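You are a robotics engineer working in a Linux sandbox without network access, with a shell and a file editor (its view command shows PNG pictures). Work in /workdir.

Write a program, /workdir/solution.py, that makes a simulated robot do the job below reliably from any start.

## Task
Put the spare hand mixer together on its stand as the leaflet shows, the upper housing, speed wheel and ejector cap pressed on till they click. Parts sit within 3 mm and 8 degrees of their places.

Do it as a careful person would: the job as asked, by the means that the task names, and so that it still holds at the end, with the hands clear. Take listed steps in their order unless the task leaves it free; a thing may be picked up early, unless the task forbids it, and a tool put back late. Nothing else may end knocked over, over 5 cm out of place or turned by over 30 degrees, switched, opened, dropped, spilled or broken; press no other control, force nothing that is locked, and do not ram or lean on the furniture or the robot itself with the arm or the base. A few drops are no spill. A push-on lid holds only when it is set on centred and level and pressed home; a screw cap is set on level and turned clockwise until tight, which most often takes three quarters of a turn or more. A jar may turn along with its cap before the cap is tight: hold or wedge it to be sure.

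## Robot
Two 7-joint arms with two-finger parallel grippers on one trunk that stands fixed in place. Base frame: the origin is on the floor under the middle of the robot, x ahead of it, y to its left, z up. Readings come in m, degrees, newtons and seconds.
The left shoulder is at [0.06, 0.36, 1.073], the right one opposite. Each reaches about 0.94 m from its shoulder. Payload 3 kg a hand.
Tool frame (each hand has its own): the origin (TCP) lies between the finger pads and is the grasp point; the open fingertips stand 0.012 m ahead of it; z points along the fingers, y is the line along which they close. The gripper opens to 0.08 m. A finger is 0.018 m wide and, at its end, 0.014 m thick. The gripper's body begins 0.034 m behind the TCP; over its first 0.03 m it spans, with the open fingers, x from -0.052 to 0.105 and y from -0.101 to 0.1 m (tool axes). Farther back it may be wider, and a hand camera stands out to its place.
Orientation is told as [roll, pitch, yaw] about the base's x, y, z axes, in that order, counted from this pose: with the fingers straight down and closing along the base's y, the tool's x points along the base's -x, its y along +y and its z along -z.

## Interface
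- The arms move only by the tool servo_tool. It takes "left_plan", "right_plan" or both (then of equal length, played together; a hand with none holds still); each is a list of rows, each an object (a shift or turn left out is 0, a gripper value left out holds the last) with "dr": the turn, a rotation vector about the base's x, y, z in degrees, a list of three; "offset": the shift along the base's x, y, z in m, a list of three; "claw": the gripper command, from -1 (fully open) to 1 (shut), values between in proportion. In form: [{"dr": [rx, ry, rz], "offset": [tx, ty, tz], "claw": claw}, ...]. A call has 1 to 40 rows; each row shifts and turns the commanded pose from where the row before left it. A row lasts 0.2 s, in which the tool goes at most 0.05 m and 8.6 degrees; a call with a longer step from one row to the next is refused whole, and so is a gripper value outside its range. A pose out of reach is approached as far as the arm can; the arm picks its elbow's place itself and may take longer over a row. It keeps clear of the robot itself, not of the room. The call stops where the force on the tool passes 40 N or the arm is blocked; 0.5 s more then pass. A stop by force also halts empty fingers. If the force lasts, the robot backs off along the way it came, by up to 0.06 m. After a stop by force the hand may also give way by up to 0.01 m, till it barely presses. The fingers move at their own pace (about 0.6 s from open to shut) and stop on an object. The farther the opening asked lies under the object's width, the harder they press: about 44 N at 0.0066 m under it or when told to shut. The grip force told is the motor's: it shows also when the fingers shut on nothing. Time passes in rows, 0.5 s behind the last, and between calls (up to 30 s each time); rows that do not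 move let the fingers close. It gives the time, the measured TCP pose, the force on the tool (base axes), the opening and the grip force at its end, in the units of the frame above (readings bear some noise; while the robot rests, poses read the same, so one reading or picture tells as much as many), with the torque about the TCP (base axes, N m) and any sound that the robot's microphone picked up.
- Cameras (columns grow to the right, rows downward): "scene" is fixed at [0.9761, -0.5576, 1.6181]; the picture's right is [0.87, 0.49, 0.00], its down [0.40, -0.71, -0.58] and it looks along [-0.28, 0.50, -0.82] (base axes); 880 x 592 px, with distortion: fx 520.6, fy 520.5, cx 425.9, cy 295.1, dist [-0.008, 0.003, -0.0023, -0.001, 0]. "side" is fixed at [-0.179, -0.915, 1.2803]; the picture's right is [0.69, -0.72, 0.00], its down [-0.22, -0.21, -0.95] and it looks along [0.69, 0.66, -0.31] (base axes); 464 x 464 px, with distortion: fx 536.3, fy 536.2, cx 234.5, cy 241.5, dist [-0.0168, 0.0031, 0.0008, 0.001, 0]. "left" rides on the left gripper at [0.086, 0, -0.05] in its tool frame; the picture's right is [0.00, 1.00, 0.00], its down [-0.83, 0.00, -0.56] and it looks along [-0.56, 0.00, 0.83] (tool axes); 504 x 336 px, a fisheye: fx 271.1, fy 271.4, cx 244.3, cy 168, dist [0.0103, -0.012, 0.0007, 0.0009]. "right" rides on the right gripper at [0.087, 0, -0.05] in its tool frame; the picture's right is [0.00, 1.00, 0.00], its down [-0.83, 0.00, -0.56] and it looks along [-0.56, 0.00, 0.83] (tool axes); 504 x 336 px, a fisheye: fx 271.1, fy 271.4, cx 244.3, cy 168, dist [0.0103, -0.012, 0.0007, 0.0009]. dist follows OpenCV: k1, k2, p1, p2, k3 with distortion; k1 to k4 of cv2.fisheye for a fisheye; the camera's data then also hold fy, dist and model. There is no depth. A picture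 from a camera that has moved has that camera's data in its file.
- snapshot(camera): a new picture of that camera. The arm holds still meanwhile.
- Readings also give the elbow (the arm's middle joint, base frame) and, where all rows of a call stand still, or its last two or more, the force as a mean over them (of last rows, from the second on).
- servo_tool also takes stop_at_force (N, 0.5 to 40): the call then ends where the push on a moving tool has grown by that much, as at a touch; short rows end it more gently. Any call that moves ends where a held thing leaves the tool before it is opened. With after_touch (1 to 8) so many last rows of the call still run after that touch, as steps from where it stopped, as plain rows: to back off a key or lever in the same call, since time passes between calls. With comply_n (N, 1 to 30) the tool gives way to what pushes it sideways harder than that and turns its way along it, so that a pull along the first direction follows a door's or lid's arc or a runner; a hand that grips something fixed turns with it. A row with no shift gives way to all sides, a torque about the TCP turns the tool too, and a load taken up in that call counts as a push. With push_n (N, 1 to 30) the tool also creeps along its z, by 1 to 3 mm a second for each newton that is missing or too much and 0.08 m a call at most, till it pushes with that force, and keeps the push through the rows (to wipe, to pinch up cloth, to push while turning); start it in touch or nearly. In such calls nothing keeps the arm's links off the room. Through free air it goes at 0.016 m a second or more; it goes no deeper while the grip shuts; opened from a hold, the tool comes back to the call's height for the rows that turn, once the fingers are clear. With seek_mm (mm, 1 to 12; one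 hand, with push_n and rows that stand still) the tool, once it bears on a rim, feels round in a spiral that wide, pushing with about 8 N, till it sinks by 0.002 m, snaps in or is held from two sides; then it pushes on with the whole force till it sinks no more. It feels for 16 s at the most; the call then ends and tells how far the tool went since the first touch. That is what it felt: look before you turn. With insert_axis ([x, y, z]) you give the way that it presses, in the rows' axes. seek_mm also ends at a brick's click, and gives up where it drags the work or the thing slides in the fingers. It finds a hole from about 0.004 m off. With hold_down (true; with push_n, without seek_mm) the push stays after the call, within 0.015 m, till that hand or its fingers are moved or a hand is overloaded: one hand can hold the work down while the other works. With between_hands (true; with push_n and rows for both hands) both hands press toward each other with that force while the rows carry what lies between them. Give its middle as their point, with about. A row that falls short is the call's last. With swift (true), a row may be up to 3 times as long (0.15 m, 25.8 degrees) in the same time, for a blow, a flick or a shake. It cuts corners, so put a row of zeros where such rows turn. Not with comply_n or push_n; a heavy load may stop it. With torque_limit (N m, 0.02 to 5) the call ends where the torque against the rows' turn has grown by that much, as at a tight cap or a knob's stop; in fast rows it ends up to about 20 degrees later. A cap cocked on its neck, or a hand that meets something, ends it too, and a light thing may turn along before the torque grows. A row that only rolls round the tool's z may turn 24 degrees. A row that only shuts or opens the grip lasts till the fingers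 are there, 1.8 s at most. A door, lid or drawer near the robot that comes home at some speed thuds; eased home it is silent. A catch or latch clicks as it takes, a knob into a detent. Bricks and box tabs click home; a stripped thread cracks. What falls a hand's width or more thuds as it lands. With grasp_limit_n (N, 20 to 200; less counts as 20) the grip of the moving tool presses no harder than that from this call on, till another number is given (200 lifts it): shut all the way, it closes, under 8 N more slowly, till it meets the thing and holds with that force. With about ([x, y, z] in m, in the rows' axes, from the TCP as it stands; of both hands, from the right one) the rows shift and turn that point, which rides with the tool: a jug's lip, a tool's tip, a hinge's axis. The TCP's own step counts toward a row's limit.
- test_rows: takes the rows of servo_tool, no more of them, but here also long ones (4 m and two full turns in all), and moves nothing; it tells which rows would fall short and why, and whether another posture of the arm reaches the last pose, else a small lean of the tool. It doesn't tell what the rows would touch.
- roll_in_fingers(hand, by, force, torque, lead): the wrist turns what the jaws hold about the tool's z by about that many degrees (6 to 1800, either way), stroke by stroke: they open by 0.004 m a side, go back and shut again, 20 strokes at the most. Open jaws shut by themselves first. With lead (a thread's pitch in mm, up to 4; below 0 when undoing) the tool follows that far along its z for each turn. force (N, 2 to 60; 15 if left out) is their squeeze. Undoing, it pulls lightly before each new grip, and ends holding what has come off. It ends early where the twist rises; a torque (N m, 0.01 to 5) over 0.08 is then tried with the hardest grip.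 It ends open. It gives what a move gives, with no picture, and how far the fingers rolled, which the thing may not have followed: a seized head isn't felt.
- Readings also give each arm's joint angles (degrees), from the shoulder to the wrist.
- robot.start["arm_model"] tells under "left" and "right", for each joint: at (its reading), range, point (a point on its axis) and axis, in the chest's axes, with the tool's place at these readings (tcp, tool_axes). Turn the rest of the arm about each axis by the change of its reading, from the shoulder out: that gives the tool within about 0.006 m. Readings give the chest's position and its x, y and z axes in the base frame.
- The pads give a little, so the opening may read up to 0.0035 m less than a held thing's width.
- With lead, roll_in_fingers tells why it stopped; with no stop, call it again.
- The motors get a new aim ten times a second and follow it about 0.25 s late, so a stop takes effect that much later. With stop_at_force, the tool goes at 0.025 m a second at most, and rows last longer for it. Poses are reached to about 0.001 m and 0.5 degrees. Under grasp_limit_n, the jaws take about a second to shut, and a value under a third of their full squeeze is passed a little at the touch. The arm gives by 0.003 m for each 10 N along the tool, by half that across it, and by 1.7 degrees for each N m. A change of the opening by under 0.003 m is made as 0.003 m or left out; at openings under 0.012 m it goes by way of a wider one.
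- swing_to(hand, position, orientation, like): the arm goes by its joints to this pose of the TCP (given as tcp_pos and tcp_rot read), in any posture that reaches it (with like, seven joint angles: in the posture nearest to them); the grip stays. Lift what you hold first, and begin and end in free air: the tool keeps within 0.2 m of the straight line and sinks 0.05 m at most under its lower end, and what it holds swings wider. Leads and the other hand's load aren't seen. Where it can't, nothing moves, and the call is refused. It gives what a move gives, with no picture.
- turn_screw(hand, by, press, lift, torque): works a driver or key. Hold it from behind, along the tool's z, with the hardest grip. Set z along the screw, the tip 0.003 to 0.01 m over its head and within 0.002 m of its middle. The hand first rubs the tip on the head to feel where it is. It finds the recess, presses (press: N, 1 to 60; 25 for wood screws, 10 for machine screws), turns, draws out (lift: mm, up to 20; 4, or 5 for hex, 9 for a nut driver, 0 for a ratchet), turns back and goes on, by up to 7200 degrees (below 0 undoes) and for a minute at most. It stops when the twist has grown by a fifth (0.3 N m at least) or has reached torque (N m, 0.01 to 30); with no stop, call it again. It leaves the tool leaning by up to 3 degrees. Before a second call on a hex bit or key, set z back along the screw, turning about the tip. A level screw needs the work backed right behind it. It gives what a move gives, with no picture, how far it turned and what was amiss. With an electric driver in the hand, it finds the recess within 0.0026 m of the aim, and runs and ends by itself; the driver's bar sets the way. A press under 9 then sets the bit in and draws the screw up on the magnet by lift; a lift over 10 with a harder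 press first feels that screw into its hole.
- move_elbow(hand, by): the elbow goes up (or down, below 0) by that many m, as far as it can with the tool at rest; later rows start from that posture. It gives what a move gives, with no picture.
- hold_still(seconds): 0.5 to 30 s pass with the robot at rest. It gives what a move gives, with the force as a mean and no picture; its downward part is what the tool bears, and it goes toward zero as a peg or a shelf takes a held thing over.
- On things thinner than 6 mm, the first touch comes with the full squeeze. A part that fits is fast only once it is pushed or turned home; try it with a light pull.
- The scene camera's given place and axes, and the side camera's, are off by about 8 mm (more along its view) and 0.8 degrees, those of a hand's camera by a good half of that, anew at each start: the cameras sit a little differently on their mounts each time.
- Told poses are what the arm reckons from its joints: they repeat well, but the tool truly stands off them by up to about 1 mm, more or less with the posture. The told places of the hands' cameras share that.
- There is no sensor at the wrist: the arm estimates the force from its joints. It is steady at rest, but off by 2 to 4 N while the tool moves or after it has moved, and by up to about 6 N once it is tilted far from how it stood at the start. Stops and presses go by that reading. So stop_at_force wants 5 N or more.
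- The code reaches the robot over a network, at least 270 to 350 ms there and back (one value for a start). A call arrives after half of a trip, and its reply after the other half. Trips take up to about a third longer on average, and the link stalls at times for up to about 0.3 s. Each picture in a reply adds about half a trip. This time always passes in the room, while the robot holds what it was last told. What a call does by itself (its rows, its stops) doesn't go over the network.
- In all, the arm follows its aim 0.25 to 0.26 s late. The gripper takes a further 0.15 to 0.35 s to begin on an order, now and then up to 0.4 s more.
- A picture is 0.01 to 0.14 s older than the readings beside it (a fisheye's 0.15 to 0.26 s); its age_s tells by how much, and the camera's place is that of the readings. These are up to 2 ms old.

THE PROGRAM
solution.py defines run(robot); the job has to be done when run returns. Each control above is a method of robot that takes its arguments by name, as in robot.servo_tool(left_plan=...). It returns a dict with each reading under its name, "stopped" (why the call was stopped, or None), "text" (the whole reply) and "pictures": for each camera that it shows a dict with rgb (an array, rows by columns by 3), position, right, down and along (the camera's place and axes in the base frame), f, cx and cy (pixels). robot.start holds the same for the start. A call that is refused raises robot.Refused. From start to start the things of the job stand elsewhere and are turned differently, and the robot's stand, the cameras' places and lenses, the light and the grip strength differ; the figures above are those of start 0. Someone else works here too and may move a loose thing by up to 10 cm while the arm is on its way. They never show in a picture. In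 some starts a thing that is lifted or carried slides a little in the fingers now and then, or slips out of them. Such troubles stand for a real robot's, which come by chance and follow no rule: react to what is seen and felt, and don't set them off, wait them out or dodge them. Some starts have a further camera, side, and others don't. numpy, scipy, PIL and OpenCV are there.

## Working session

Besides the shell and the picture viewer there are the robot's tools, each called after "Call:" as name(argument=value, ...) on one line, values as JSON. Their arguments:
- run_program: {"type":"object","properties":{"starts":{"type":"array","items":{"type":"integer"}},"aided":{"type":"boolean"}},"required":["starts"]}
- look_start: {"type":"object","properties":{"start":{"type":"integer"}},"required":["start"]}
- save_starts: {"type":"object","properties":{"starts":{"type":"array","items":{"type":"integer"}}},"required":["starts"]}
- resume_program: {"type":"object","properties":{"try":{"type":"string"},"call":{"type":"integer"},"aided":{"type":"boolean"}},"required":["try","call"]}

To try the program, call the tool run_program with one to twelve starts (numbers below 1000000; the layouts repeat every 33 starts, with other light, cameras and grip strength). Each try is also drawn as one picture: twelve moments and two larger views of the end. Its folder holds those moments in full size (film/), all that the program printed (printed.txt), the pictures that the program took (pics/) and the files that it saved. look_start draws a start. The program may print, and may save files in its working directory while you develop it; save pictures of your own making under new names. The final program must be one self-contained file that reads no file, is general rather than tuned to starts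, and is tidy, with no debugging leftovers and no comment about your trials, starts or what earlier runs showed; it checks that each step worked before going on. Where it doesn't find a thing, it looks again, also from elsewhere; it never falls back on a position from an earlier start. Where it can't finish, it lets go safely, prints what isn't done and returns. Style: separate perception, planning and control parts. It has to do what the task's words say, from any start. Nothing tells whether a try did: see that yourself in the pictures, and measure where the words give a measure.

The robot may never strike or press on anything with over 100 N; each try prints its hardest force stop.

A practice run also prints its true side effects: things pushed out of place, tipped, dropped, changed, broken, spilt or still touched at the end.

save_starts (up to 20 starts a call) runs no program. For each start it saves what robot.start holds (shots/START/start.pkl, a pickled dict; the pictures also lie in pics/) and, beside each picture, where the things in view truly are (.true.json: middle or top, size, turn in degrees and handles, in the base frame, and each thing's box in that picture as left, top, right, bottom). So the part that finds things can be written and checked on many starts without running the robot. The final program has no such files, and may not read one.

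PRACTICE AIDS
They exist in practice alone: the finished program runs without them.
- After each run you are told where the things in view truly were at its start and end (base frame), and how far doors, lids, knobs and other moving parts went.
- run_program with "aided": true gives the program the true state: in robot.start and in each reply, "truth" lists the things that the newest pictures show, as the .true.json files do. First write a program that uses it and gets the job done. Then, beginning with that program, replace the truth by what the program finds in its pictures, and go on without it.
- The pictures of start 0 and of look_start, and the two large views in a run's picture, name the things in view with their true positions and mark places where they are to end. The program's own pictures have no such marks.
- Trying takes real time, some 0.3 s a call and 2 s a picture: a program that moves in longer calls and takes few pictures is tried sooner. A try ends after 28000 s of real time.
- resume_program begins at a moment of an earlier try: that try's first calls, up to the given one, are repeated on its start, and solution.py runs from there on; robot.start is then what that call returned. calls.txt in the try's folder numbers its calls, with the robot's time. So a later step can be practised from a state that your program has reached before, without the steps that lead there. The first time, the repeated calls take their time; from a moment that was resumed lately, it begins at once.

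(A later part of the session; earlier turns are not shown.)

```bash
cd /workdir && cat src/h_plan.py
```

```text
# ======================================================================================
# Planning
# ======================================================================================


class Step(NamedTuple):
    """One part's place in the assembly."""
    kind: Kind
    parent: Kind
    place: tuple            # of its origin on the parent
    entry: float            # the height over the seat at which it meets its pocket, pin or lip
    fall: float = 0.0       # how far over the seat it may be let go, where the fingers cannot follow it
    clicks: bool = False

    @property
    def seat(self):
        return shift(*self.place)

    def holds(self, pose):
        """Tells whether a pose on the parent is this seat, as nearly as a picture can show."""
        far, angle = self.kind.offset(pose, self.seat)
        if self.kind is BEATER:
            return far < 10 and lean(pose) < 9 and pose[2, 3] < self.seat[2, 3] + 4
        return far < 5 and angle < max(6, 250 / self.kind.shape.radius)


STEPS = [
    Step(LOWER, STAND, (-16, 0, 20), 8.0),
    Step(MOTOR, LOWER, (0, 0, 4), 10.7, fall=7),
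    Step(WHEEL, LOWER, (-50, 17.5, 6), 10.8, fall=6),
    Step(WHEEL, LOWER, (-50, -17.5, 6), 10.8, fall=6),
    Step(BRUSH, LOWER, (33.5, 19.5, 4), 10.7, fall=7),
    Step(BRUSH, LOWER, (33.5, -19.5, 4), 10.7, fall=7),
    Step(SWITCH, LOWER, (74, 0, 4), 11.6, fall=7),
    Step(YOKE, LOWER, (-50, 0, 38), 11.6, fall=3),
    Step(SPRING, YOKE, (0, 0, 8.5), 15.5, fall=7),
    Step(UPPER, LOWER, (0, 0, 27.6), 6.2, clicks=True),
    Step(CAP, UPPER, (-56, 0, 94), 8.7, clicks=True),
    Step(DIAL, UPPER, (-20, 0, 94), 7.8, clicks=True),
    Step(BEATER, STAND, (102, 28, 20), 25.6, fall=12),
    Step(BEATER, STAND, (102, -28, 20), 25.6, fall=12),
]

# What a grasp is good for: to set the part in, to pass it to the other hand, to put it down in a
# better way, or just to get it away from where it is.
TO_SEAT, TO_PASS, TO_MOVE, TO_FREE = "seat", "pass", "move", "free"


class Grasp(NamedTuple):
    pose: np.ndarray        # of the tool, in the part's frame
    width: float
    cost: float
    use: str = TO_SEAT
    spare: float = 15.0     # how much wider the fingers are on their way to it

    @property
    def approach_opening(self):
        return min(80.0, self.width + self.spare)

    @property
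    def release_opening(self):
        return min(80.0, self.width + 8)


def pinches(points, yaws, width, tilts=(0, -8, 8, -15, 15, -22, 22, -30, 30), cost=0.0, use=TO_SEAT, depth=0.0):
    """Grasps of a width at these points, so deep on the pads; the first point and tilt are liked best."""
    return [Grasp(pointing(*point, yaw, tilt) @ shift(z=-depth), width,
                  cost + 0.2 * (point != points[0]) + (tilt - tilts[0]) ** 2 / 500, use)
            for point in points for yaw in yaws for tilt in tilts]


STEM_YAWS = (0, -10, 10, -20, 20)
GRASPS = {
    LOWER: pinches([(-5, -38, 30), (-20, -38, 30), (-5, 38, 30), (-20, 38, 30)], (0, 180), 6.5),
    MOTOR: pinches([(0, 0, 38)], (0, 180), 44),
    WHEEL: pinches([(0, 0, 35.5)], (0,), 13),
    BRUSH: pinches([(0, 0, 38.5), (-2.5, 0, 38.5), (2.5, 0, 38.5)], (0,), 14)
    + pinches([(0, 0, 38.5)], (90,), 12, cost=0.5),
    SWITCH: pinches([(0, 0, 36), (-2.5, 0, 36), (2.5, 0, 36)], (0,), 26) + pinches([(0, 0, 36)], (90,), 12, cost=0.5),
    YOKE: pinches([(0, 0, 14.5), (0, 0, 16)], (90,), 18),
    SPRING: pinches([(0, 0, 17)], (0,), 13),
    UPPER: pinches([(5, 0, 86), (-10, 0, 86), (25, 0, 86)], (180,), 26) + pinches([(5, 0, 86)], (0,), 26, cost=2),
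    CAP: pinches([(0, 0, 15), (0, 0, 16.5)], (0,), 17.8),
    DIAL: pinches([(0, 0, 14.5), (0, 0, 16)], (0,), 21),
    BEATER: pinches([(0, 0, 112)], (0,), 45, (50, 42, 58, 70, 80, 90), use=TO_PASS)
    + pinches([(0, 0, 108)], (45,), 33, (70, 58, 80, 90), cost=6, use=TO_PASS, depth=13)
    + pinches([(0, 0, 50)], STEM_YAWS, 6, (-90, -85))
    + pinches([(0, 0, 50), (0, 0, 58)], STEM_YAWS, 6, (-90, -85), cost=3, depth=5),
}

# Where each part can be pinched, however it lies: points between two faces, the line's yaw and the width.
PINCH_SITES = {
    LOWER: [([(x, y, 26) for x in (-5, -25, 20) for y in (-38, 38)], 0, 6.5)],
    MOTOR: [([(0, 0, 20), (0, 0, 30)], 0, 44), ([(0, -14, 5), (0, 14, 5)], 90, 26)],
    WHEEL: [([(0, 0, 27)], 0, 13), ([(0, 0, 16)], 0, 28.8), ([(0, 0, 38), (0, 0, 4)], 0, 8)],
    BRUSH: [([(0, 0, z) for z in (26, 18, 31, 8)], yaw, width) for yaw, width in ((0, 14), (90, 12))],
    SWITCH: [([(0, 0, z) for z in (24, 17, 29, 8)], yaw, width) for yaw, width in ((0, 26), (90, 12))],
    YOKE: [([(0, y, 4) for y in (0, -12, 12, -23, 23)], 90, 18), ([(0, 0, 4), (-5, 0, 4), (5, 0, 4)], 0, 56),
           ([(0, 0, 18)], 0, 6.9)],
    SPRING: [([(0, 0, 8), (0, 0, 11), (0, 0, 5)], 0, 13)],
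    UPPER: [([(5, 0, 82), (-25, 0, 82), (30, 0, 82)], 0, 26), ([(-56.75, 0, 60), (56, 0, 60)], 90, 25.5)],
    CAP: [([(0, 0, 7.5), (0, 0, 10)], 0, 17.8)],
    DIAL: [([(0, 0, 6), (0, 0, 8)], 0, 21)],
    BEATER: [*(([(0, 0, 60), (0, 0, 42)], yaw, 6) for yaw in range(0, 90, 15)), ([(0, 0, 106)], 0, 45.6),
             *(([(side, side, 106)], 45, 33) for side in (-10.6, 10.6))],
}

# How far off upright a part may be let go without toppling.
STEADY = {WHEEL: 2, BRUSH: 8, SWITCH: 8, SPRING: 24, LOWER: 8, UPPER: 33, MOTOR: 20, YOKE: 24, CAP: 27, DIAL: 33}

ON_PADS = [(x, z, (x * x + z * z) / 25) for x, z in ((0, 2), (0, 6), (-5, 7), (5, 7), (-6.5, 8.3), (6.5, 8.3))]
REGRASP_COST = 25.0
MEETING_PLACE = np.array([690.0, 40.0])     # where both hands reach well


def square_grasps(part):
    """Pinches from all round, on all of the pads, that serve to put the part down in a better way."""
    grasps, spun = [], np.array([part.placed() @ spin for spin in part.kind.spins])
    for points, yaw, width in PINCH_SITES[part.kind]:
        for point, side, tilt in product(points, (0, 180) if part.kind.period == 360 else (0,), range(0, 360, 8)):
            pose = pointing(*point, yaw + side, tilt)
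            if np.any((spun @ pose)[:, 2, 2] < -0.5):
                grasps += [Grasp(pose @ shift(-x, 0, -z), width, 0.5 * (point != points[0]) + cost, TO_MOVE)
                           for x, z, cost in ON_PADS]
    return grasps


def skew_grasps(part):
    """Pinches that do not lie square on the part, to get it out of a corner or from the end of the reach."""
    kind, grasps, back = part.kind, [], inverse(part.placed())
    for yaw, tilt, roll in product(range(0, 360, 15), (0, -15, 15, -30, 30), (0, -10, 10, -20, 20)):
        hand = back @ pointing(0, 0, 0, yaw, tilt) @ turn(x=roll)
        for points, line, width in PINCH_SITES[kind]:
            across = max(abs(hand[:3, 1] @ (spin @ turn(z=line))[:3, 1]) for spin in kind.spins)
            skew = np.degrees(np.arccos(min(across, 1)))
            for point, (x, z, cost) in product(points if skew < 42 else (), ON_PADS[1:4]):
                hand[:3, 3] = point
                pose = hand @ shift(-x, 0, -z)
                cloud = apply(inverse(pose), kind.shape.cloud)
                between = cloud[(np.abs(cloud[:, 0]) < 9) & (np.abs(cloud[:, 2] - 3) < 9) & (np.abs(cloud[:, 1]) < width + 8), 1]
                if len(between) and abs(between.max() + between.min()) < 6 and np.ptp(between) < 70:
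                    grasps.append(Grasp(pose, max(width, np.ptp(between)), cost + 4 + skew / 2, TO_FREE))
    return grasps


def hand_boxes(opening, width=None):
    """The low and high corners of boxes round the hand; with a width, the fingers' way to it is included."""
    inner, outer = (opening if width is None else width) / 2, opening / 2
    finger = np.array([[[-9, inner, -6], [9, outer + 14, 12.5]], [[-9.5, inner + 8, -15], [9.5, outer + 19, -6]],
                       [[-10, inner + 9, -25], [10, outer + 23, -15]], [[-11, inner + 11, -34], [11, outer + 27, -25]]])
    body = [[[-32, -102, -110], [32, 102, -34]], [[-53, -30, -90], [-32, 30, -44]], [[32, -25, -100], [96, 25, -48]],
            [[96, -25, -100], [106, 25, -56]], [[-50, -50, -260], [50, 50, -110]]]
    return np.concatenate([finger, np.sort(finger * [1, -1, 1], axis=1), body])


def load_box(kind, pose):
    """A box round a part that has this pose in the hand."""
    points = apply(pose, kind.shape.cloud)
    return np.array([[points.min(axis=0), points.max(axis=0)]])


def hand_body(tool, opening):
    """A hand as an obstacle for the other."""
    shape = Shape(2.5)
    for low, high in hand_boxes(opening):
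        shape.box(*(high - low)[:2], low[2], high[2], shift(*(high + low)[:2] / 2))
    return Body(Kind("hand", shape, []), tool)


def gap(tool, boxes, body, horizon=20.0):
    """The distance from the boxes to the body, up to the horizon; below 0 where they cut into it."""
    shape, local, least = body.kind.shape, inverse(tool) @ body.placed(), horizon
    middle = apply(local, shape.middle)
    near = np.linalg.norm(middle - np.clip(middle, boxes[:, 0], boxes[:, 1]), axis=1) < shape.radius + horizon
    points = local[:3, :3] @ shape.cloud.T + local[:3, 3:] if near.any() else None
    for low, high in boxes[near]:
        close = points[:, (points[2] > low[2] - least - 20) & (points[2] < high[2] + max(least, 0))]
        outside = np.maximum(low[:, None] - close, close - high[:, None])
        distances = np.linalg.norm(np.maximum(outside, 0), axis=0) + np.minimum(outside.max(axis=0), 0)
        least = distances.min(initial=least)
    return least


def lowest(tool, boxes):
    """The height of each box's lowest corner."""
    return tool[2, 3] + (boxes * tool[2, :3]).min(axis=1).sum(axis=1)


def too_low(tool, boxes, level):
    """How far the hand has to rise for its fingers, and with more room its body, to be clear of the level."""
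    heights = lowest(tool, boxes) - level
    return max(0.8 - heights.min(), 6 - heights[8:].min())


def crowding(tool, boxes, bodies, room):
    """The cost of having less than so much room round the boxes; infinite where they would touch."""
    cost = 0.0
    for body in bodies:
        free = gap(tool, boxes, body, room)
        if free < 0.3:
            return np.inf
        cost += 4 * (1 - free / room) ** 2
    return cost


def next_probe(probes):
    """Where a hole most likely is, from rows of x, y and the height at which the part stopped there."""
    probes = np.array(probes)
    grid = np.mgrid[-6:6.1:0.5, -6:6.1:0.5].reshape(2, -1).T
    far = np.linalg.norm(grid[:, None] - probes[:, :2], axis=2)
    misfits = []
    for chamfer in (0.0, 3.0):
        rim = probes[:, 2] - np.minimum(far, chamfer)
        misfits.append(2 * np.log1p((rim - np.median(rim, axis=1, keepdims=True)) ** 2 / 0.2).sum(axis=1))
    cost = np.minimum(*misfits) + np.sum(grid ** 2, axis=1) / 4
    return grid[np.argmin(np.where(far.min(axis=1) > (1.2 if len(probes) < 4 else 0.7), cost, np.inf))]


class Linkage:
    """An arm's joints, to tell in what posture and how easily it reaches a pose."""

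    EASY = np.array([0.0, 35, 0, 95, 0, 50, -45])
    STRAIGHT_ELBOW = 36.0

    def __init__(self, model, chest):
        self.at, self.limits = np.array(model["at"], float), np.array(model["range"], float)
        self.limits[3, 0] = self.STRAIGHT_ELBOW
        self.side = np.sign(model["point"][0][1])
        self.points, self.axes = apply(chest, 1000 * np.array(model["point"])), unit(model["axis"]) @ chest[:3, :3].T
        self.tool = shift(*apply(chest, 1000 * np.array(model["tcp"])))
        self.tool[:3, :3] = Rotation.from_matrix(chest[:3, :3] @ np.transpose(model["tool_axes"])).as_matrix()

    def forward(self, joints):
        """The tool's poses, and the joints' points and axes, for rows of joint angles."""
        poses, points, axes = np.tile(np.eye(4), (len(joints), 1, 1)), [], []
        for point, axis, change in zip(self.points, self.axes, (joints - self.at).T):
            points.append(poses[:, :3, :3] @ point + poses[:, :3, 3])
            axes.append(poses[:, :3, :3] @ axis)
            poses[:, :3, :3] = poses[:, :3, :3] @ Rotation.from_rotvec(np.outer(change, axis), degrees=True).as_matrix()
            poses[:, :3, 3] = points[-1] - poses[:, :3, :3] @ point
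        return poses @ self.tool, np.stack(points, axis=1), np.stack(axes, axis=1)

    def solve(self, goals):
        """Joint angles for these poses, and a cost of the strain in each that is infinite out of reach."""
        goals = np.array(goals)
        joints = np.tile(self.EASY, (len(goals), 1))
        joints[:, 0] = np.degrees(np.arctan2(*(goals[:, :2, 3] - self.points[0, :2]).T[::-1]))
        twist = self.forward(joints)[0][:, :3, :3].transpose(0, 2, 1) @ goals[:, :3, :3]
        joints[:, 6] += np.degrees(np.arctan2(twist[:, 1, 0] - twist[:, 0, 1], twist[:, 0, 0] + twist[:, 1, 1]))
        for _ in range(30):
            poses, points, axes = self.forward(joints)
            twist = Rotation.from_matrix(goals[:, :3, :3] @ poses[:, :3, :3].transpose(0, 2, 1)).as_rotvec()
            error = np.c_[goals[:, :3, 3] - poses[:, :3, 3], 200 * twist]
            slopes = np.concatenate([np.cross(axes, poses[:, None, :3, 3] - points), 200 * axes], axis=2)
            normal = slopes.transpose(0, 2, 1) @ slopes + 200 * np.eye(6)
            step = np.degrees(slopes @ np.linalg.solve(normal, error[..., None]))[..., 0]
            joints += step * np.minimum(1, 15 / np.abs(step).max(axis=1, keepdims=True).clip(1e-9))
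            joints[:, :6] = np.clip(joints[:, :6], *self.limits[:6].T)
        joints[:, 6] = wrap(joints[:, 6] - self.limits[6].mean()) + self.limits[6].mean()
        margins = np.minimum(joints - self.limits[:, 0], self.limits[:, 1] - joints)
        strain = 10 * np.sum(np.maximum(0, 1 - margins / [35, 25, 35, 35, 35, 40, 60]) ** 2, axis=1)
        reached = (np.linalg.norm(error, axis=1) < 1) & np.all(margins > [10, 8, 10, 10, 10, 10, 20], axis=1)
        reached &= self.side * goals[:, 1, 2] < 0.85    # fingers that point outward need the elbow across the trunk
        return joints, np.where(reached, strain, np.inf)


class Choice(NamedTuple):
    """A tool pose at which to take or to leave a part."""
    cost: float
    tool: np.ndarray = None
    grasp: Grasp = None
    fall: float = 0.0

    def dearer(self, cost):
        return self._replace(cost=self.cost + cost)


class Shove(NamedTuple):
    """A push with shut fingers."""
    cost: float
    start: np.ndarray       # the tool's poses
    end: np.ndarray
    outcome: np.ndarray     # the pose that the part is likely to have then


def cheapest(choices, appraise, slack=0.0, most=np.inf):
    """The best of the choices after an appraisal that can only add to their costs.

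    The search ends when nothing better by the slack is left, or when the most choices have passed.
    """
    passed = [Choice(np.inf)]
    for choice in sorted(choices, key=lambda c: c.cost):
        if choice.cost + slack >= passed[0].cost or len(passed) > most:
            break
        choice = appraise(choice)
        if choice.cost < np.inf:
            passed = sorted([*passed, choice], key=lambda c: c.cost)
< truncated lines 300-304 >
...ut a part down with this grasp, at the origin of a bare table; upright ones cost least."""
    def lowered(pose, cost):
        tool = shift(*-apply(pose, kind.shape.middle)[:2], -np.min(kind.shape.cloud @ pose[2, :3])) @ pose @ grasp.pose
        fall = max(0.0, too_low(tool, boxes, 0) + 0.5)
        return Choice(cost + fall + 4 * (1 + tool[2, 2]), shift(z=fall) @ tool, grasp, fall)

    line, boxes, choices = unit(grasp.pose[:3, 1] * [1, 1, 0]), hand_boxes(grasp.release_opening), []
    for rest in {sign * rest for rest in kind.rests for sign in (-1, 1)}:
        steady = 15 if rest else STEADY[kind]
        for share in np.linspace(-1, 1, 7):
            choice = lowered(turn(*line * (rest + share * steady)), abs(rest) / 4 + (10 if rest else 4) * share ** 2)
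            if choice.tool[2, 2] < -0.5 and choice.fall <= min(steady / 3, 5):
                choices.append(choice)
    anyhow = FINGERS_DOWN @ inverse(grasp.pose)
    anyhow[:3, 3] = 0
    return sorted([*choices, lowered(anyhow, 40)], key=lambda choice: choice.cost)


class Planner:
    """Chooses grasps, postures and ways for one arm."""

    HOVER = 45.0    # how far behind a grasp the hand stops to look

    def __init__(self, bench, linkage):
        self.bench, self.linkage = bench, linkage
        self.failures = []      # tool poses at which something went wrong

    def bad_luck(self, tool):
        """The cost of trying again much as the arm has tried in vain."""
        return sum(12 for failure in self.failures
                   if distance(tool, failure) < 50 and np.linalg.norm(difference(tool, failure)[3:]) < 20)

    def others(self, *parts):
        return [body for body in self.bench.bodies if body not in parts and not body.held]

    def reachable(self, choices):
        """The choices that the arm reaches with its hand and wrist clear, the strain added to their costs."""
        level = self.bench.level
        choices = [choice for choice in choices if choice.tool[2, 2] < 0.15
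                   and too_low(choice.tool, hand_boxes(choice.grasp.width if choice.grasp else 30), level) < 0]
        if not choices:
            return []
        joints, strains = self.linkage.solve([choice.tool for choice in choices])
        wrists = self.linkage.forward(joints)[1][:, 5]
        room = np.minimum(KDTree(self.bench.cloud()[::4]).query(wrists, distance_upper_bound=100)[0],
                          wrists[:, 2] - level)
        return [choice.dearer(strain + self.bad_luck(choice.tool)) for choice, strain, free in zip(choices, strains, room)
                if strain < np.inf and free > 70]

    def appraise_taking(self, part, choice, others):
        """Adds the cost of the crowding, with the fingers as far open as there is room for."""
        def crowded(option):
            opening, width = option.grasp.approach_opening, option.grasp.width
            boxes = hand_boxes(opening, width)
            if (too_low(option.tool, boxes, self.bench.level) > 0 or gap(option.tool, hand_boxes(opening), part, 1) < 0
                    or option.grasp.use in (TO_MOVE, TO_FREE) and gap(option.tool, hand_boxes(width + 4), part, 1) < 0):
                return Choice(np.inf)
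            cost = crowding(option.tool, boxes, others, 12)
            if cost < np.inf:
                cost += crowding(option.tool @ shift(z=-self.HOVER), boxes, others, 6)
            return option.dearer(cost)

        return cheapest([choice, choice._replace(grasp=choice.grasp._replace(spare=8.0)).dearer(5)], crowded)

    def take(self, part, grasps, sequel, hands=()):
        """The best tool pose to take the part; sequel tells the cost of going on with a grasp."""
        def appraise(choice):
            cost = sequel(choice.grasp)
            return self.appraise_taking(part, choice.dearer(cost), others) if cost < np.inf else Choice(np.inf)

        others, choices, spun = [*self.others(part), *hands], [], [part.placed() @ spin for spin in part.kind.spins]
        for grasp in grasps:
            for tool in (pose @ grasp.pose for pose in spun[:1 if grasp.use == TO_FREE else None]):
                if grasp.use in (TO_SEAT, TO_PASS):
                    choices.append(Choice(grasp.cost, tool, grasp))
                elif tool[2, 2] < -0.5 and abs(tool[2, 1]) < 0.6:
                    choices.append(Choice(REGRASP_COST + grasp.cost + 4 * (1 + tool[2, 2]) + 8 * abs(tool[2, 1]), tool, grasp))
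        return cheapest(self.reachable(choices), appraise, 0.5)

    def leavings(self, step, grasps):
        """The tool poses at which the arm can set the step's part in with these grasps."""
        spun = [self.bench.goal(step) @ spin for spin in step.kind.spins]
        return self.reachable(Choice(0.0, pose @ grasp.pose, grasp) for grasp in grasps for pose in spun)

    def leave(self, step, leavings):
        """The best of the leavings, each at the best height to let go."""
        others = self.others(*self.bench.loose(step.kind))

        def crowded(choice):
            boxes = hand_boxes(choice.grasp.release_opening, choice.grasp.width)
            return choice.dearer(crowding(shift(z=choice.fall) @ choice.tool, boxes, others, 4))

        falls = np.linspace(0, step.fall, int(np.ceil(step.fall / 1.5)) + 1)
        return cheapest([choice._replace(fall=fall).dearer(0.5 * fall) for choice in leavings for fall in falls], crowded)

    def sequel(self, step):
        """A function that tells what it costs to go on with the step once a grasp is made."""
        leavings, known = self.leavings(step, [grasp for grasp in GRASPS[step.kind] if grasp.use == TO_SEAT]), {}

        def appraise(grasp):
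            if grasp.use in (TO_MOVE, TO_FREE):
                return stances(step.kind, grasp)[0].cost
            if grasp.use == TO_PASS:
                return np.inf if leavings else 0.0
            return self.leave(step, [choice for choice in leavings if choice.grasp is grasp]).cost

        def cost(grasp):
            key = grasp.use, grasp.pose.tobytes()
            if key not in known:
                known[key] = appraise(grasp)
            return known[key]

        return cost

    def put_down(self, part, grasp, near, outlook):
        """The best tool pose to put a held part on the table; outlook tells what it costs to take it up from there."""
        grasp, level = grasp._replace(pose=inverse(part.pose)), self.bench.level
        spots = np.mgrid[WORK_AREA[0, 0] + 75:790:25, WORK_AREA[0, 1] + 150:WORK_AREA[1, 1] - 130:25].reshape(2, -1).T
        room = KDTree(self.bench.cloud()[::4, :2]).query(spots)[0]
        costs = np.linalg.norm(spots - near, axis=1) / 80 + np.abs(spots[:, 0] - 660) / 40 + 400 / (room + 1)
        places = []
        for index in np.argsort(costs):
            if len(places) < 12 and all(np.linalg.norm(spots[index] - spots[other]) > 60 for other in places):
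                places.append(index)
        ways = [way.dearer(6 * rank) for rank, way in enumerate(stances(part.kind, grasp)[:3])]
        choices = [way._replace(tool=shift(*spots[index], level) @ turn(z=yaw) @ way.tool).dearer(costs[index])
                   for index in places for yaw in range(0, 360, 30) for way in ways]
        boxes = np.concatenate([hand_boxes(grasp.release_opening, grasp.width), load_box(part.kind, part.pose)])

        def appraise(choice):
            ghost = Body(part.kind, choice.tool @ part.pose)
            if apply(ghost.pose, part.kind.shape.cloud)[:, 0].min() < WORK_AREA[0, 0] + 25:
                return Choice(np.inf)
            cost = sum(crowding(choice.tool @ shift(z=-back), boxes, self.others(), 25) for back in (0, self.HOVER))
            return choice.dearer(cost + min(outlook(ghost), 100)) if cost < np.inf else Choice(np.inf)

        return cheapest(self.reachable(choices), appraise, 12, 16)

    def shoves(self, part):
        """The pushes that the arm can give a part on the table, through its middle or near an end."""
        cloud, centre, boxes = apply(part.pose, part.kind.shape.cloud), part.centre(), hand_boxes(0)
        gyration, others = np.var(cloud[:, :2], axis=0).sum(), self.others(part)
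        stroke = max(40, 0.75 * part.kind.shape.radius)
        postures = [pointing(0, 0, 0, *angles) for angles in product(range(0, 360, 30), (0, -25, 25))]

        def crowded(choice):
            start = inverse(travel) @ choice.tool
            if min(gap(start @ shift(z=-back), boxes, part) for back in (0, 20)) < 2:
                return Choice(np.inf)
            return choice.dearer(sum(crowding(tool @ shift(z=-back), boxes, others, 6) for back in (0, self.HOVER)
                                     for tool in (start, (start + choice.tool) / 2, choice.tool)))

        for angle, lane in product(range(0, 360, 30), (0, -0.5, 0.5, -0.85, 0.85)):
            way, side = turn(z=angle)[:3, :2].T
            levers, travel = (cloud - centre) @ side, shift(*(stroke + 10) * way)
            first = np.argmin(cloud @ way + 1000 * (np.abs(levers - lane * np.abs(levers).max()) > 8))
            slide = stroke / (1 + levers[first] ** 2 / gyration)
            swivel = turn(z=-np.degrees(slide * levers[first] / gyration))
            outcome = shift(*centre + slide * way) @ swivel @ shift(*-centre) @ part.pose
            if not self.bench.has_room(part, outcome):
                continue
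            starts = []
            for posture, run_up, ground in product(postures, (16, 28), (0.5, BOARD_TOP)):
                tool = shift(*cloud[first] - run_up * way) @ posture
                floor = max(cloud[first, 2] - 9, self.bench.level + ground)
                if floor < cloud[first, 2]:
                    starts.append(Choice(ground / 2, shift(z=too_low(tool, boxes, floor)) @ tool))
            ends = self.reachable(start._replace(tool=travel @ start.tool) for start in self.reachable(starts))
            best = cheapest(ends, crowded, 5)
            if best.cost < np.inf:
                yield Shove(best.cost, inverse(travel) @ best.tool, best.tool, outcome)

    def viewpoint(self, target, far, avoid=()):
        """A tool pose from which the camera looks down on the target past the fingers, from about so far."""
        choices = []
        for factor, yaw, tilt in product((1, 1.25, 1.6), range(-90, 91, 30), (0, -15, 15)):
            tool = pointing(*target, yaw, tilt) @ shift(0.5 * factor * far - 86, 0, 50 - 0.866 * factor * far)
            if all(angle_between(tool[:3, 0], other[:3, 0]) > 45 for other in avoid):
                choices.append(Choice(4 * (factor - 1) + abs(yaw) / 60 + abs(tilt) / 30, tool))
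        choices = [choice for choice in choices if too_low(choice.tool, hand_boxes(30), self.bench.level + 55) < 0]
        return cheapest(self.reachable(choices),
                        lambda choice: choice.dearer(3 * crowding(choice.tool, hand_boxes(30), self.others(), 25))).tool

    def route(self, joints, start, goal, boxes, floor, hands=()):
        """Poses from start to goal: up, across as low as is clear and over the floor, and down."""
        aim = self.linkage.solve([goal])[0][0]
        count = int(max(distance(start, goal) / 20, np.abs(aim - joints).max() / 4)) + 3
        shares = (1 - np.cos(np.linspace(0, np.pi, count))) / 2
        across = self.linkage.forward(joints + np.outer(shares, aim - joints))[0]
        first, last = (np.r_[0, 0, 0, difference(*pair)[3:]] for pair in ((start, across[0]), (goal, across[-1])))
        across = np.array([nudged(pose, first + share * (last - first)) for pose, share in zip(across, shares)])
        bodies = [*self.others(), *hands]
        for height in np.arange(min(start[2, 3], goal[2, 3]), self.bench.level + 330, 12):
            ends = [np.r_[pose[:2, 3], max(pose[2, 3], height)] for pose in (start, goal)]
            across[:, :3, 3] = ends[0] + np.outer(shares, ends[1] - ends[0])
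            if (all(lowest(pose, boxes).min() > floor for pose in across)
                    and all(gap(pose, boxes, body, 15) >= 15 for pose in across for body in bodies)):
                break
        return [across[0], *across, across[-1], goal]


class Strategy:
    """Chooses which hand takes a part and how, with a view to the step that it is for."""

    def __init__(self, bench, planners, step):
        self.bench, self.planners = bench, planners
        self.sequels = {hand: planner.sequel(step) for hand, planner in planners.items()}

    def taking(self, part, tiers=3):
        """The hand and its choice: a grasp that serves the step if there is a good one, else a makeshift."""
        options = []
        for source, good_enough in ((lambda part: GRASPS[part.kind], 30), (square_grasps, 75), (skew_grasps, 0))[:tiers]:
            grasps = source(part)
            options += [(hand, planner.take(part, grasps, self.sequels[hand])) for hand, planner in self.planners.items()]
            best = min(options, key=lambda option: option[1].cost)
            if best[1].cost < good_enough:
                break
        return best

    def shoving(self, part):
        """The hand and the push after which a part is likely to be easiest to take, or at least nearer and freer."""
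        found, options = part.pose, []
        for hand, shove in [(hand, shove) for hand, planner in self.planners.items() for shove in planner.shoves(part)]:
            part.pose = shove.outcome
            cost = min(self.taking(part, 2)[1].cost, 100) + abs(part.centre()[0] - 650) / 10
            options.append((hand, shove._replace(cost=shove.cost / 3 + cost)))
        part.pose = found
        return min(options, key=lambda option: option[1].cost, default=(None, None))

    def outlook(self, ghost):
        """What it costs, over what it must, to take up a part that is let go in this pose and comes to rest."""
        kind = ghost.kind
        rest = min(kind.rests, key=lambda rest: abs(rest - lean(ghost.pose)))
        pose = turn(*unit(np.cross(UP, ghost.pose[:3, 2])) * (rest - lean(ghost.pose))) @ ghost.pose
        pose[:3, 3] = ghost.pose[:3, 3]
        lying = rest != kind.rests[0]
        cost = self.taking(Body(kind, kind.laid(pose, self.bench.level)), 2 if lying else 1)[1].cost
        return cost - REGRASP_COST - 5 if cost > REGRASP_COST + 5 and lying else cost

    def meeting(self, giver, taker, part, opening):
        """Where a hand is to hold a beater, which has this pose in it, so that the other can take it best."""
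        def appraise(choice):
            hand = hand_body(choice.tool, opening)
            return choice.dearer(self.planners[taker].take(Body(part.kind, choice.tool @ part.pose), GRASPS[part.kind],
                                                           self.sequels[taker], [hand]).cost)

        place = shift(*MEETING_PLACE, self.bench.level + 170)
        choices = [Choice(abs(yaw) / 20, place @ turn(z=yaw - 86) @ inverse(part.pose)) for yaw in range(-60, 61, 15)]
        return cheapest(self.planners[giver].reachable(choices), appraise, 5).tool
```

```bash
cd /workdir && cat src/g_bench.py src/i_control.py
```

```text
class Bench:
    """What is known about the things on the table."""

    SURE, DOUBTFUL = 0.4, 0.22      # the likeness from which a thing counts as seen, and below which it does not

    def __init__(self):
        self.level = TABLE_HEIGHT
        self.bodies = []
        self.missing = []       # parts that have to be searched for, each where it was last believed to be
        self.finds = []         # the kind and the place of all that searches have turned up since the last grip

    def all(self, kind):
        return [body for body in self.bodies if body.kind is kind]

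    def loose(self, kind):
        return [body for body in self.all(kind) if body.carrier is None]

    def goal(self, step):
        return self.all(step.parent)[0].placed() @ step.seat

    def lose(self, body, tools=None):
        """Notes that a part's place is no longer known."""
        if body in self.bodies:
            self.bodies.remove(body)
            self.missing.append(Body(body.kind, body.placed(tools)))

    def regain(self, missing, body):
        self.missing.remove(missing)
        self.bodies.append(body)
        self.finds.append((body.kind, body.centre()))

    def discover(self, views, kind):
        """Looks in the views for one more thing of this kind, where such things stand at first."""
        board = self.all(BOARD)[0] if kind in BOARD_WARE else None
        level = self.level + (BOARD_TOP if board else 0)
        guesses = []
        for view in views:
            if kind is BEATER:
                spots = [spot for spot in apply(board.pose, BOARD_SOCKETS)
                         if all(np.linalg.norm(spot - other.pose[:3, 3]) > 30 for other in self.all(BEATER))]
            else:
                spots = colour_spots(view, kind, level, [body for body in self.bodies if body is not board])
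            if board:
                spots = [spot for spot in spots if board.kind.shape.spans(apply(inverse(board.pose), spot))]
            guesses.append(recognise(view, kind, spots[:3], level, self.bodies))
        poses = distinct(kind, [guess.pose @ twin for guess in guesses if guess for twin in kind.look_alikes])
        trials = [self.trial(views, Body(kind, pose, spread=LEANING if kind is BEATER else RESTING)) for pose in poses]
        value, body = max(trials, key=worth, default=(0.0, None))
        self.dbg = [round(t[0], 2) for t in sorted(trials, key=worth)[::-1]]  # DEV
        if value < (self.SURE if kind.shape.radius < 120 else self.DOUBTFUL):
            return None
        self.bodies.append(body)
        return body

    def trial(self, views, body):
        """Fits a guessed body to the views; tells how much speaks for it, and the body."""
        value = match_all(views, body, self.bodies) * body.kind.odds(body.pose)
        if body.kind in (CAP, DIAL):
            value *= 0.5 + 0.5 * right_way_up(views, body)
        return value * (1 if self.bears(body) else 0.6) * (1 - self.buried(body)) ** 2, body

    def buried(self, body):
        """The share of the body that is inside other things."""
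        points = apply(body.pose, body.kind.shape.cloud[::len(body.kind.shape.cloud) // 100 + 1])
        inside = [other.kind.shape.encloses(apply(inverse(other.placed()), points))
                  for other in self.bodies if other is not body and not other.held]
        return np.any(inside, axis=0).mean()

    def has_room(self, part, pose):
        """Tells whether a part on the table can slide to a pose without running into anything."""
        here, there = (apply(place, part.kind.shape.cloud) for place in (part.pose, pose))
        others = np.concatenate([apply(body.placed(), body.kind.shape.cloud) for body in self.bodies if body is not part])
        tree = KDTree(others[others[:, 2] > here[:, 2].min() + 3])
        gaps = [tree.query(here + share * (there - here), distance_upper_bound=6)[0].min() for share in (0, 0.3, 0.65, 1)]
        return (here[:, 2].min() < self.level + 25 and there[:, 0].min() > WORK_AREA[0, 0] + 25
                and min(gaps[1:]) >= min(gaps[0], 5))

    def bears(self, body):
        """Tells whether the body rests on the table or on something else, rather than floats or sinks in."""
        points = apply(body.pose, body.kind.shape.cloud)
        height = points[:, 2].min() - self.level
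        return abs(height) < 3 or height > 0 and KDTree(self.cloud()).query(points)[0].min() < 6.5

    def traces(self, views, kind, centre, reach):
        """The places within reach of the centre where a thing of this kind may be, the likeliest first."""
        low, high = (np.r_[centre[:2] + sign * reach, self.level + z] for sign, z in ((-1, 0), (1, 170)))
        volume = ColourVolume(views, kind.colours[:1], self.bodies, self.level, low, high, 3.0)
        spots = volume.spots(12 if kind is BEATER else max(4, 0.28 * kind.shape.radius))
        pages = [KDTree(apply(leaflet.pose, LEAFLET.shape.cloud)) for leaflet in self.all(LEAFLET)]
        return [spot for spot in spots if spot[2] - self.ground(spot, kind.shape.radius) < kind.shape.radius + 20
                and all(page.query(spot)[0] > 25 for page in pages)]

    def ground(self, point, reach):
        """The height of the highest thing within reach of the plumb line under a point."""
        cloud = self.cloud()
        under = (np.linalg.norm(cloud[:, :2] - point[:2], axis=1) < reach) & (cloud[:, 2] < point[2])
        return cloud[under, 2].max(initial=self.level)

    def cloud(self):
        """Points on all things that are not held."""
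        return np.concatenate([apply(body.placed(), body.kind.shape.cloud) for body in self.bodies if not body.held])

    def retrieve(self, views, kind, spot, guesses):
        """The best trial of a thing of this kind that lies near the spot in whatever way, or in a guessed pose."""
        shape, reach, random = kind.shape, 1.6 * kind.shape.radius + 8, np.random.default_rng(0)
        volume = ColourVolume(views, kind.colours, self.bodies, self.level, spot - reach, spot + reach, reach / 60 + 0.5)
        poses, level, slack = distinct(kind, volume.poses(shape, spot)), self.ground(spot + 5 * UP, 6), 5 + shape.radius / 4
        spots = [spot, *(patch for patch in volume.spots(0.4 * shape.radius)[:1] if np.linalg.norm(patch - spot) > slack)]

        def best_of(poses, reach, count):
            bodies = [Body(kind, pose, spread=TUMBLED) for pose in poses]
            bodies.sort(key=lambda body: -converge(views, body, self.bodies, reach) * kind.odds(body.pose))
            return [self.trial(views, Body(kind, pose, spread=TUMBLED))
                    for pose in distinct(kind, [body.pose for body in bodies])[:count]]

        trials = best_of(guesses, (5, 5, 3), 4) + best_of(poses, (6, 6, 6), 8)
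        trials += best_of([pose for rest in kind.ways_to_lie() for pose in swivelled(kind, rest, spots, level)],
                          (slack, slack, 2), 8)
        for _ in range(3):
            leaders = distinct(kind, [body.pose for _, body in sorted(trials, key=worth, reverse=True)])[:3]
            trials += best_of([varied for pose in leaders for varied in variations(kind, pose, random)], (6, 6, 6), 8)
        value, body = max(trials, key=worth)
        self.dbg = [(round(t[0], 2), round(lean(t[1].pose))) for t in sorted(trials, key=worth)[::-1][:5]];self.trials = trials  # DEV
        body.strayed = True
        if kind in (SPRING, BRUSH) and lean(body.pose) > 90:    # these are the same upside down
            body.pose = body.pose @ shift(*shape.middle) @ turn(x=180) @ shift(*-shape.middle)
        if kind.period == 0:
            body.pose = body.pose @ turn(z=np.degrees(np.arctan2(body.pose[2, 1], body.pose[2, 0])))
        self.lay_flat(views, body, level)
        return value * (0.88 if len(views) < 2 else 1), body

    def trust(self, body):
        """A factor on a find's worth, which falls with each time that the like was found there in vain."""
        near = 0.5 * body.kind.shape.radius + 12
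        in_vain = sum(kind is body.kind and np.linalg.norm(centre - body.centre()) < near for kind, centre in self.finds)
        return 0.88 ** in_vain ** 2

    def lay_flat(self, views, body, level):
        """Puts a thing that nearly rests on the level in one of its ways exactly so, if the views agree."""
        kind, found, centre = body.kind, body.pose, body.centre()
        ups = [(rest @ spin)[2, :3] for rest in kind.ways_to_lie() for spin in kind.spins]
        up = found[:3, :3] @ max(ups, key=lambda up: up @ found[2, :3])
        angle = angle_between(up, UP)
        flat = kind.laid(shift(*centre) @ turn(*unit(np.cross(up, UP)) * angle) @ shift(*-centre) @ found, level)
        if angle < min(18, 300 / kind.shape.radius) and abs(apply(flat, kind.shape.middle)[2] - centre[2]) < 5:
            before, body.pose = match_all(views, body, self.bodies), flat
            if match_all(views, body.believe(RESTING), self.bodies) < before - 0.08:
                body.pose = found
            elif lean(body.pose) < 1:
                body.stand_at(level)

    def calibrate(self, views, anchors):
        """Fits the cameras' mounts, and the table's height, to large things that are seen from several places."""
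        unknowns = [*{view.camera: None for view in views}, *anchors]
        for anchor in anchors:
            anchor.believe((20, 20, 10, 0.05, 0.05, 20))
        pads = [(view, finger) for view in views for finger in view.fingers]
        sightings = [(view, anchor) for view in views for anchor in anchors if Edges(view, anchor).in_sight > 0.4]
        solve([Edges(*pad).match(2) for pad in pads]
              + [aligned(view, anchor, self.bodies, 15)[1] for view, anchor in sightings], unknowns, 3)
        fit(pads + sightings, unknowns, self.bodies, (4, 3, 2, 2, 2))
        level = np.mean([anchor.pose[2, 3] for anchor in anchors])
        if abs(level - self.level) > 2.5:
            self.level = level
        for anchor in anchors:
            anchor.stand_at(self.level).believe((20, 20, 0.05, 0.02, 0.02, 20))
        fit(pads + sightings, unknowns, self.bodies, (2, 2))

    def refind(self, view, body):
        """Finds a resting thing anew near its believed place; it is left as it was if it is not there."""
        believed, kind = body.pose, body.kind
        yaws = np.array([-2, -1, 0, 1, 2]) * np.clip(400 / kind.shape.radius, 4, 15)
        if kind.period == 0 or body.strayed:
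            yaws = [0]
        body.believe(LEANING if kind in (BEATER, WHEEL) or lean(believed) > 3 else RESTING)
        results = []
        for twin in kind.look_alikes[:1 if body.strayed else 2]:
            poses = [nudged(believed, [0, 0, 0, 0, 0, yaw]) @ twin for yaw in yaws]
            results.append((best_match(view, body, poses, self.bodies, 6 if body.strayed else 12, 2), body.pose))
        value, body.pose = max(results, key=lambda result: result[0])
        self.dbg = [round(r[0], 2) for r in results]  # DEV
        if value < 0.3:
            body.pose = believed
            return False
        if kind.period == 0 and lean(believed) <= 3:
            body.pose = body.pose @ turn(z=heading(inverse(body.pose) @ believed))
        return True

    def refit(self, view, body, spread):
        """Corrects the pose of a thing that is near its believed place, and tells how like it is."""
        believed = body.pose
        if Edges(view, body, self.bodies).in_sight < 0.15:
            return 0.0
        body.believe(spread)
        value = best_match(view, body, [body.resting_pose()], self.bodies, 5)
        self.dbg = [round(value, 2)]  # DEV
        if value < 0.3:
            body.pose = believed
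        return value

    def refit_held(self, view, part, spread):
        """Corrects the pose of a part in the fingers, where it can shift and turn about the point between them."""
        tool, others = view.tools[part.carrier], [body for body in self.bodies if body is not part]
        level = Body(None, upright(tool @ turn(z=90), tool[2, 3]) @ turn(z=90))
        results = []
        for slide in (0, 5, 14):
            pinch = Body(None, np.eye(4), level, spread)
            seen = Body(part.kind, inverse(level.pose) @ tool @ part.pose, pinch)
            if slide:
                solve([aligned(view, seen, others, slide)[1]], [pinch])
            fit([(view, seen)], [pinch], others)
            surprise = np.sum((difference(pinch.pose, np.eye(4)) / spread) ** 2)
            results.append((likeness([view], seen, others) - 0.008 * slide - min(0.015 * surprise, 0.08), seen))
        value, seen = max(results, key=lambda result: result[0])
        self.dbg = [round(value, 2), difference(seen.carrier.pose, np.eye(4))]  # DEV
        if value >= 0.25:
            part.pose = inverse(tool) @ seen.placed()


# ======================================================================================
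# Control
# ======================================================================================


class Setback(Exception):
    """Something did not go as planned; the step is taken up again from what is seen."""


class Failure(Exception):
    """The job cannot go on."""


class Link:
    """The robot's latest readings, and the calls that renew them."""

    def __init__(self, robot):
        self.robot, self.reading = robot, robot.start
        self.clicked = False    # whether a catch has been heard since this was last cleared

    def call(self, control, **arguments):
        try:
            self.reading = getattr(self.robot, control)(**arguments)
        except self.robot.Refused as refusal:
            raise Setback(f"a move was refused: {refusal}") from refusal
        heard = self.reading["text"].partition("heard:")[2].partition("\n")[0]
        self.clicked |= "snap" in heard or "click" in heard
        return self.reading["stopped"]

    def tool(self, hand):
        pose = shift(*1000 * np.array(self.reading[hand + "_tcp_pos"]))
        pose[:3, :3] = Rotation.from_euler("xyz", self.reading[hand + "_tcp_rot"], degrees=True).as_matrix()
        return pose @ FINGERS_DOWN

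    @property
    def tools(self):
        return {hand: self.tool(hand) for hand in ("left", "right")}


class Arm:
    """Moves one hand, and takes pictures with its camera."""

    TOUCH = 7.0     # N
    STILL = {"offset": [0.0, 0.0, 0.0]}

    def __init__(self, link, hand, bench):
        self.link, self.hand, self.bench = link, hand, bench
        start = link.robot.start
        chest = shift(*1000 * np.array(start["chest position"]))
        chest[:3, :3] = np.transpose(start["chest axes"])
        self.planner = Planner(bench, Linkage(start["arm_model"][hand], chest))
        self.camera = Camera(start["pictures"][hand], hand, self.pose)
        self.rest = pointing(430, 430 if hand == "left" else -430, bench.level + 280)
        self.load = self.grasp = None

    @property
    def pose(self):
        return self.link.tool(self.hand)

    @property
    def opening(self):
        return 1000 * self.link.reading[self.hand + "_gripper_width"]

    @property
    def joints(self):
        return np.array(self.link.reading[self.hand + "_joint angles"])

    def look(self):
        picture = self.link.robot.snapshot(camera=self.hand)["pictures"][self.hand]
        return View(picture, self.camera, self.link.tools, self.opening)

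    def servo(self, rows, **options):
        stopped = self.link.call("servo_tool", **{self.hand + "_plan": rows}, **options)
        self.check_load("left the tool" in (stopped or ""))
        return stopped

    def check_load(self, gone=False):
        """Raises a setback if the part is out of the fingers, or hangs in them in another way than before."""
        if self.load and (gone or self.opening < self.grasp.width - max(3.5, 0.3 * self.grasp.width)):
            name = self.load.kind.name
            self.link.call("servo_tool", **{self.hand + "_plan": [{"claw": 1.0}, self.STILL, self.STILL]})
            if self.opening < 2:
                self.bench.lose(self.load, self.link.tools)
                self.load = None
            self.grasp = self.grasp._replace(width=self.opening, use=TO_FREE)
            raise Setback(f"the {name} has slipped in the fingers" if self.load else f"the {name} has slipped out")

    def follow(self, poses, pace=40.0, opening=None, rest=0, **options):
        """Moves through the poses by at most pace mm a row, from where the tool is; tells why it stopped."""
        rows = []
        for start, end in zip([self.pose, *poses], poses):
            step = difference(end, start)
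            count = int(max(np.linalg.norm(step[:3]) / pace, np.linalg.norm(step[3:]) / 7.5)) + 1
            rows += [{"offset": list(step[:3] / count / 1000), "dr": list(step[3:] / count)} for _ in range(count)]
        rows += [self.STILL] * rest
        if opening is not None:
            rows[0]["claw"] = 1 - opening / 40
        for first in range(0, len(rows), 40):
            stopped = self.servo(rows[first:first + 40], **options)
            if stopped:
                return stopped
        return None

    def set_opening(self, opening):
        self.servo([{"claw": 1 - opening / 40}])

    def travel(self, goal, opening=None, hands=()):
        """Goes to a pose in free air, over whatever stands in between, and comes to rest."""
        boxes = hand_boxes(max(self.opening, opening or 0))
        if self.load:
            boxes = np.concatenate([boxes, load_box(self.load.kind, self.load.pose)])
        for _ in range(2):
            if np.linalg.norm(difference(goal, self.pose)[[0, 1, 3, 4, 5]]) < 15:
                poses = [goal]
            else:
                far = np.linalg.norm((goal - self.pose)[:2, 3]) > 80 and not self.load
                floor = self.bench.level + (115 if far else 20)
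                poses = self.planner.route(self.joints, self.pose, goal, boxes, floor, hands)
            stopped = self.follow(poses, 35, opening, rest=3)
            if stopped:
                break
            if np.linalg.norm(difference(goal, self.pose)) < 4:
                return
        self.planner.failures.append(goal)
        raise Setback(f"the {self.hand} hand did not get to where it was sent ({stopped or 'out of reach'})")

    def settle(self, goal, pace=10.0):
        """Goes straight to a pose close by, to within the arm's fineness."""
        for _ in range(3):
            if self.follow([goal], pace, rest=2):
                raise Setback(f"the {self.hand} hand met something")
            if np.linalg.norm(difference(goal, self.pose)) < 0.8:
                break

    def feel(self, goal, pace=2.0, expected=np.inf):
        """Goes slowly toward a pose until it touches, and tells how far it has left to go.

        The force reading is rough, so a touch that comes sooner than expected has to come twice.
        """
        way, short = unit(goal[:3, 3] - self.pose[:3, 3]), np.inf
        for _ in range(3):
            self.follow([shift(*way * (way @ (goal - self.pose)[:3, 3])) @ self.pose], pace, rest=1,
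                        stop_at_force=self.TOUCH)
            before, short = short, way @ (goal - self.pose)[:3, 3]
            if short < expected or short > before - 1.5:
                break
            self.follow([shift(*-3 * way) @ self.pose], rest=1)
        return short

    def lift(self, height, pace=12.0):
        if self.follow([shift(z=height) @ self.pose], pace, rest=3):
            raise Setback(f"the {self.hand} hand was held back")

    def back_away(self, way=45.0):
        self.follow([self.pose @ shift(z=-way)], 12, rest=3)

    def press(self, force):
        """Pushes straight down with this force for a moment."""
        self.servo([self.STILL] * 12, push_n=force, insert_axis=[0, 0, -1])
        self.servo([self.STILL] * 2)

    def take(self, part, grasp, target):
        """Goes in along the fingers and shuts them on the part, which they centre and square."""
        self.settle(target @ shift(z=-22))
        short = self.feel(target, 4, 2.5)
        trace("at part", short, difference(self.pose, target))  # DEV
        if short > 2.5:
            self.planner.failures.append(target)
            self.back_away()
            raise Setback(f"the fingers met something over the {part.kind.name}")
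        self.set_opening(0)
        found, (less, more) = self.opening, {TO_MOVE: (5, 4), TO_FREE: (80, 6)}.get(grasp.use, (3.3, 2))
        if not max(2, grasp.width - less) < found < grasp.width + more:
            self.planner.failures.append(target)
            self.set_opening(grasp.approach_opening)
            self.back_away()
            raise Setback(f"the fingers shut to {found:.1f} mm on the {part.kind.name}, not {grasp.width:.1f} mm")
        actual = inverse(self.pose) @ part.placed(self.link.tools)
        ideal = min((inverse(spin @ grasp.pose) for spin in part.kind.spins[:1 if grasp.use == TO_FREE else None]),
                    key=lambda pose: np.linalg.norm(difference(pose, actual)))
        offset = difference(actual @ inverse(ideal), np.eye(4)) * [1, 0, 1, 0, 1, 0]
        part.pose, part.carrier, part.height = nudged(np.eye(4), offset) @ inverse(grasp.pose), self.hand, None
        self.load, self.grasp = part, grasp._replace(width=found)
        trace("gripped", found, grasp.width, offset)  # DEV

    def release(self):
        """Lets go, and backs away along the fingers."""
        part, self.load = self.load, None
        part.pose, part.carrier = part.placed(self.link.tools), None
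        self.set_opening(self.grasp.release_opening)
        self.back_away()

    def park(self):
        if distance(self.pose, self.rest) > 20:
            self.travel(self.rest)
```

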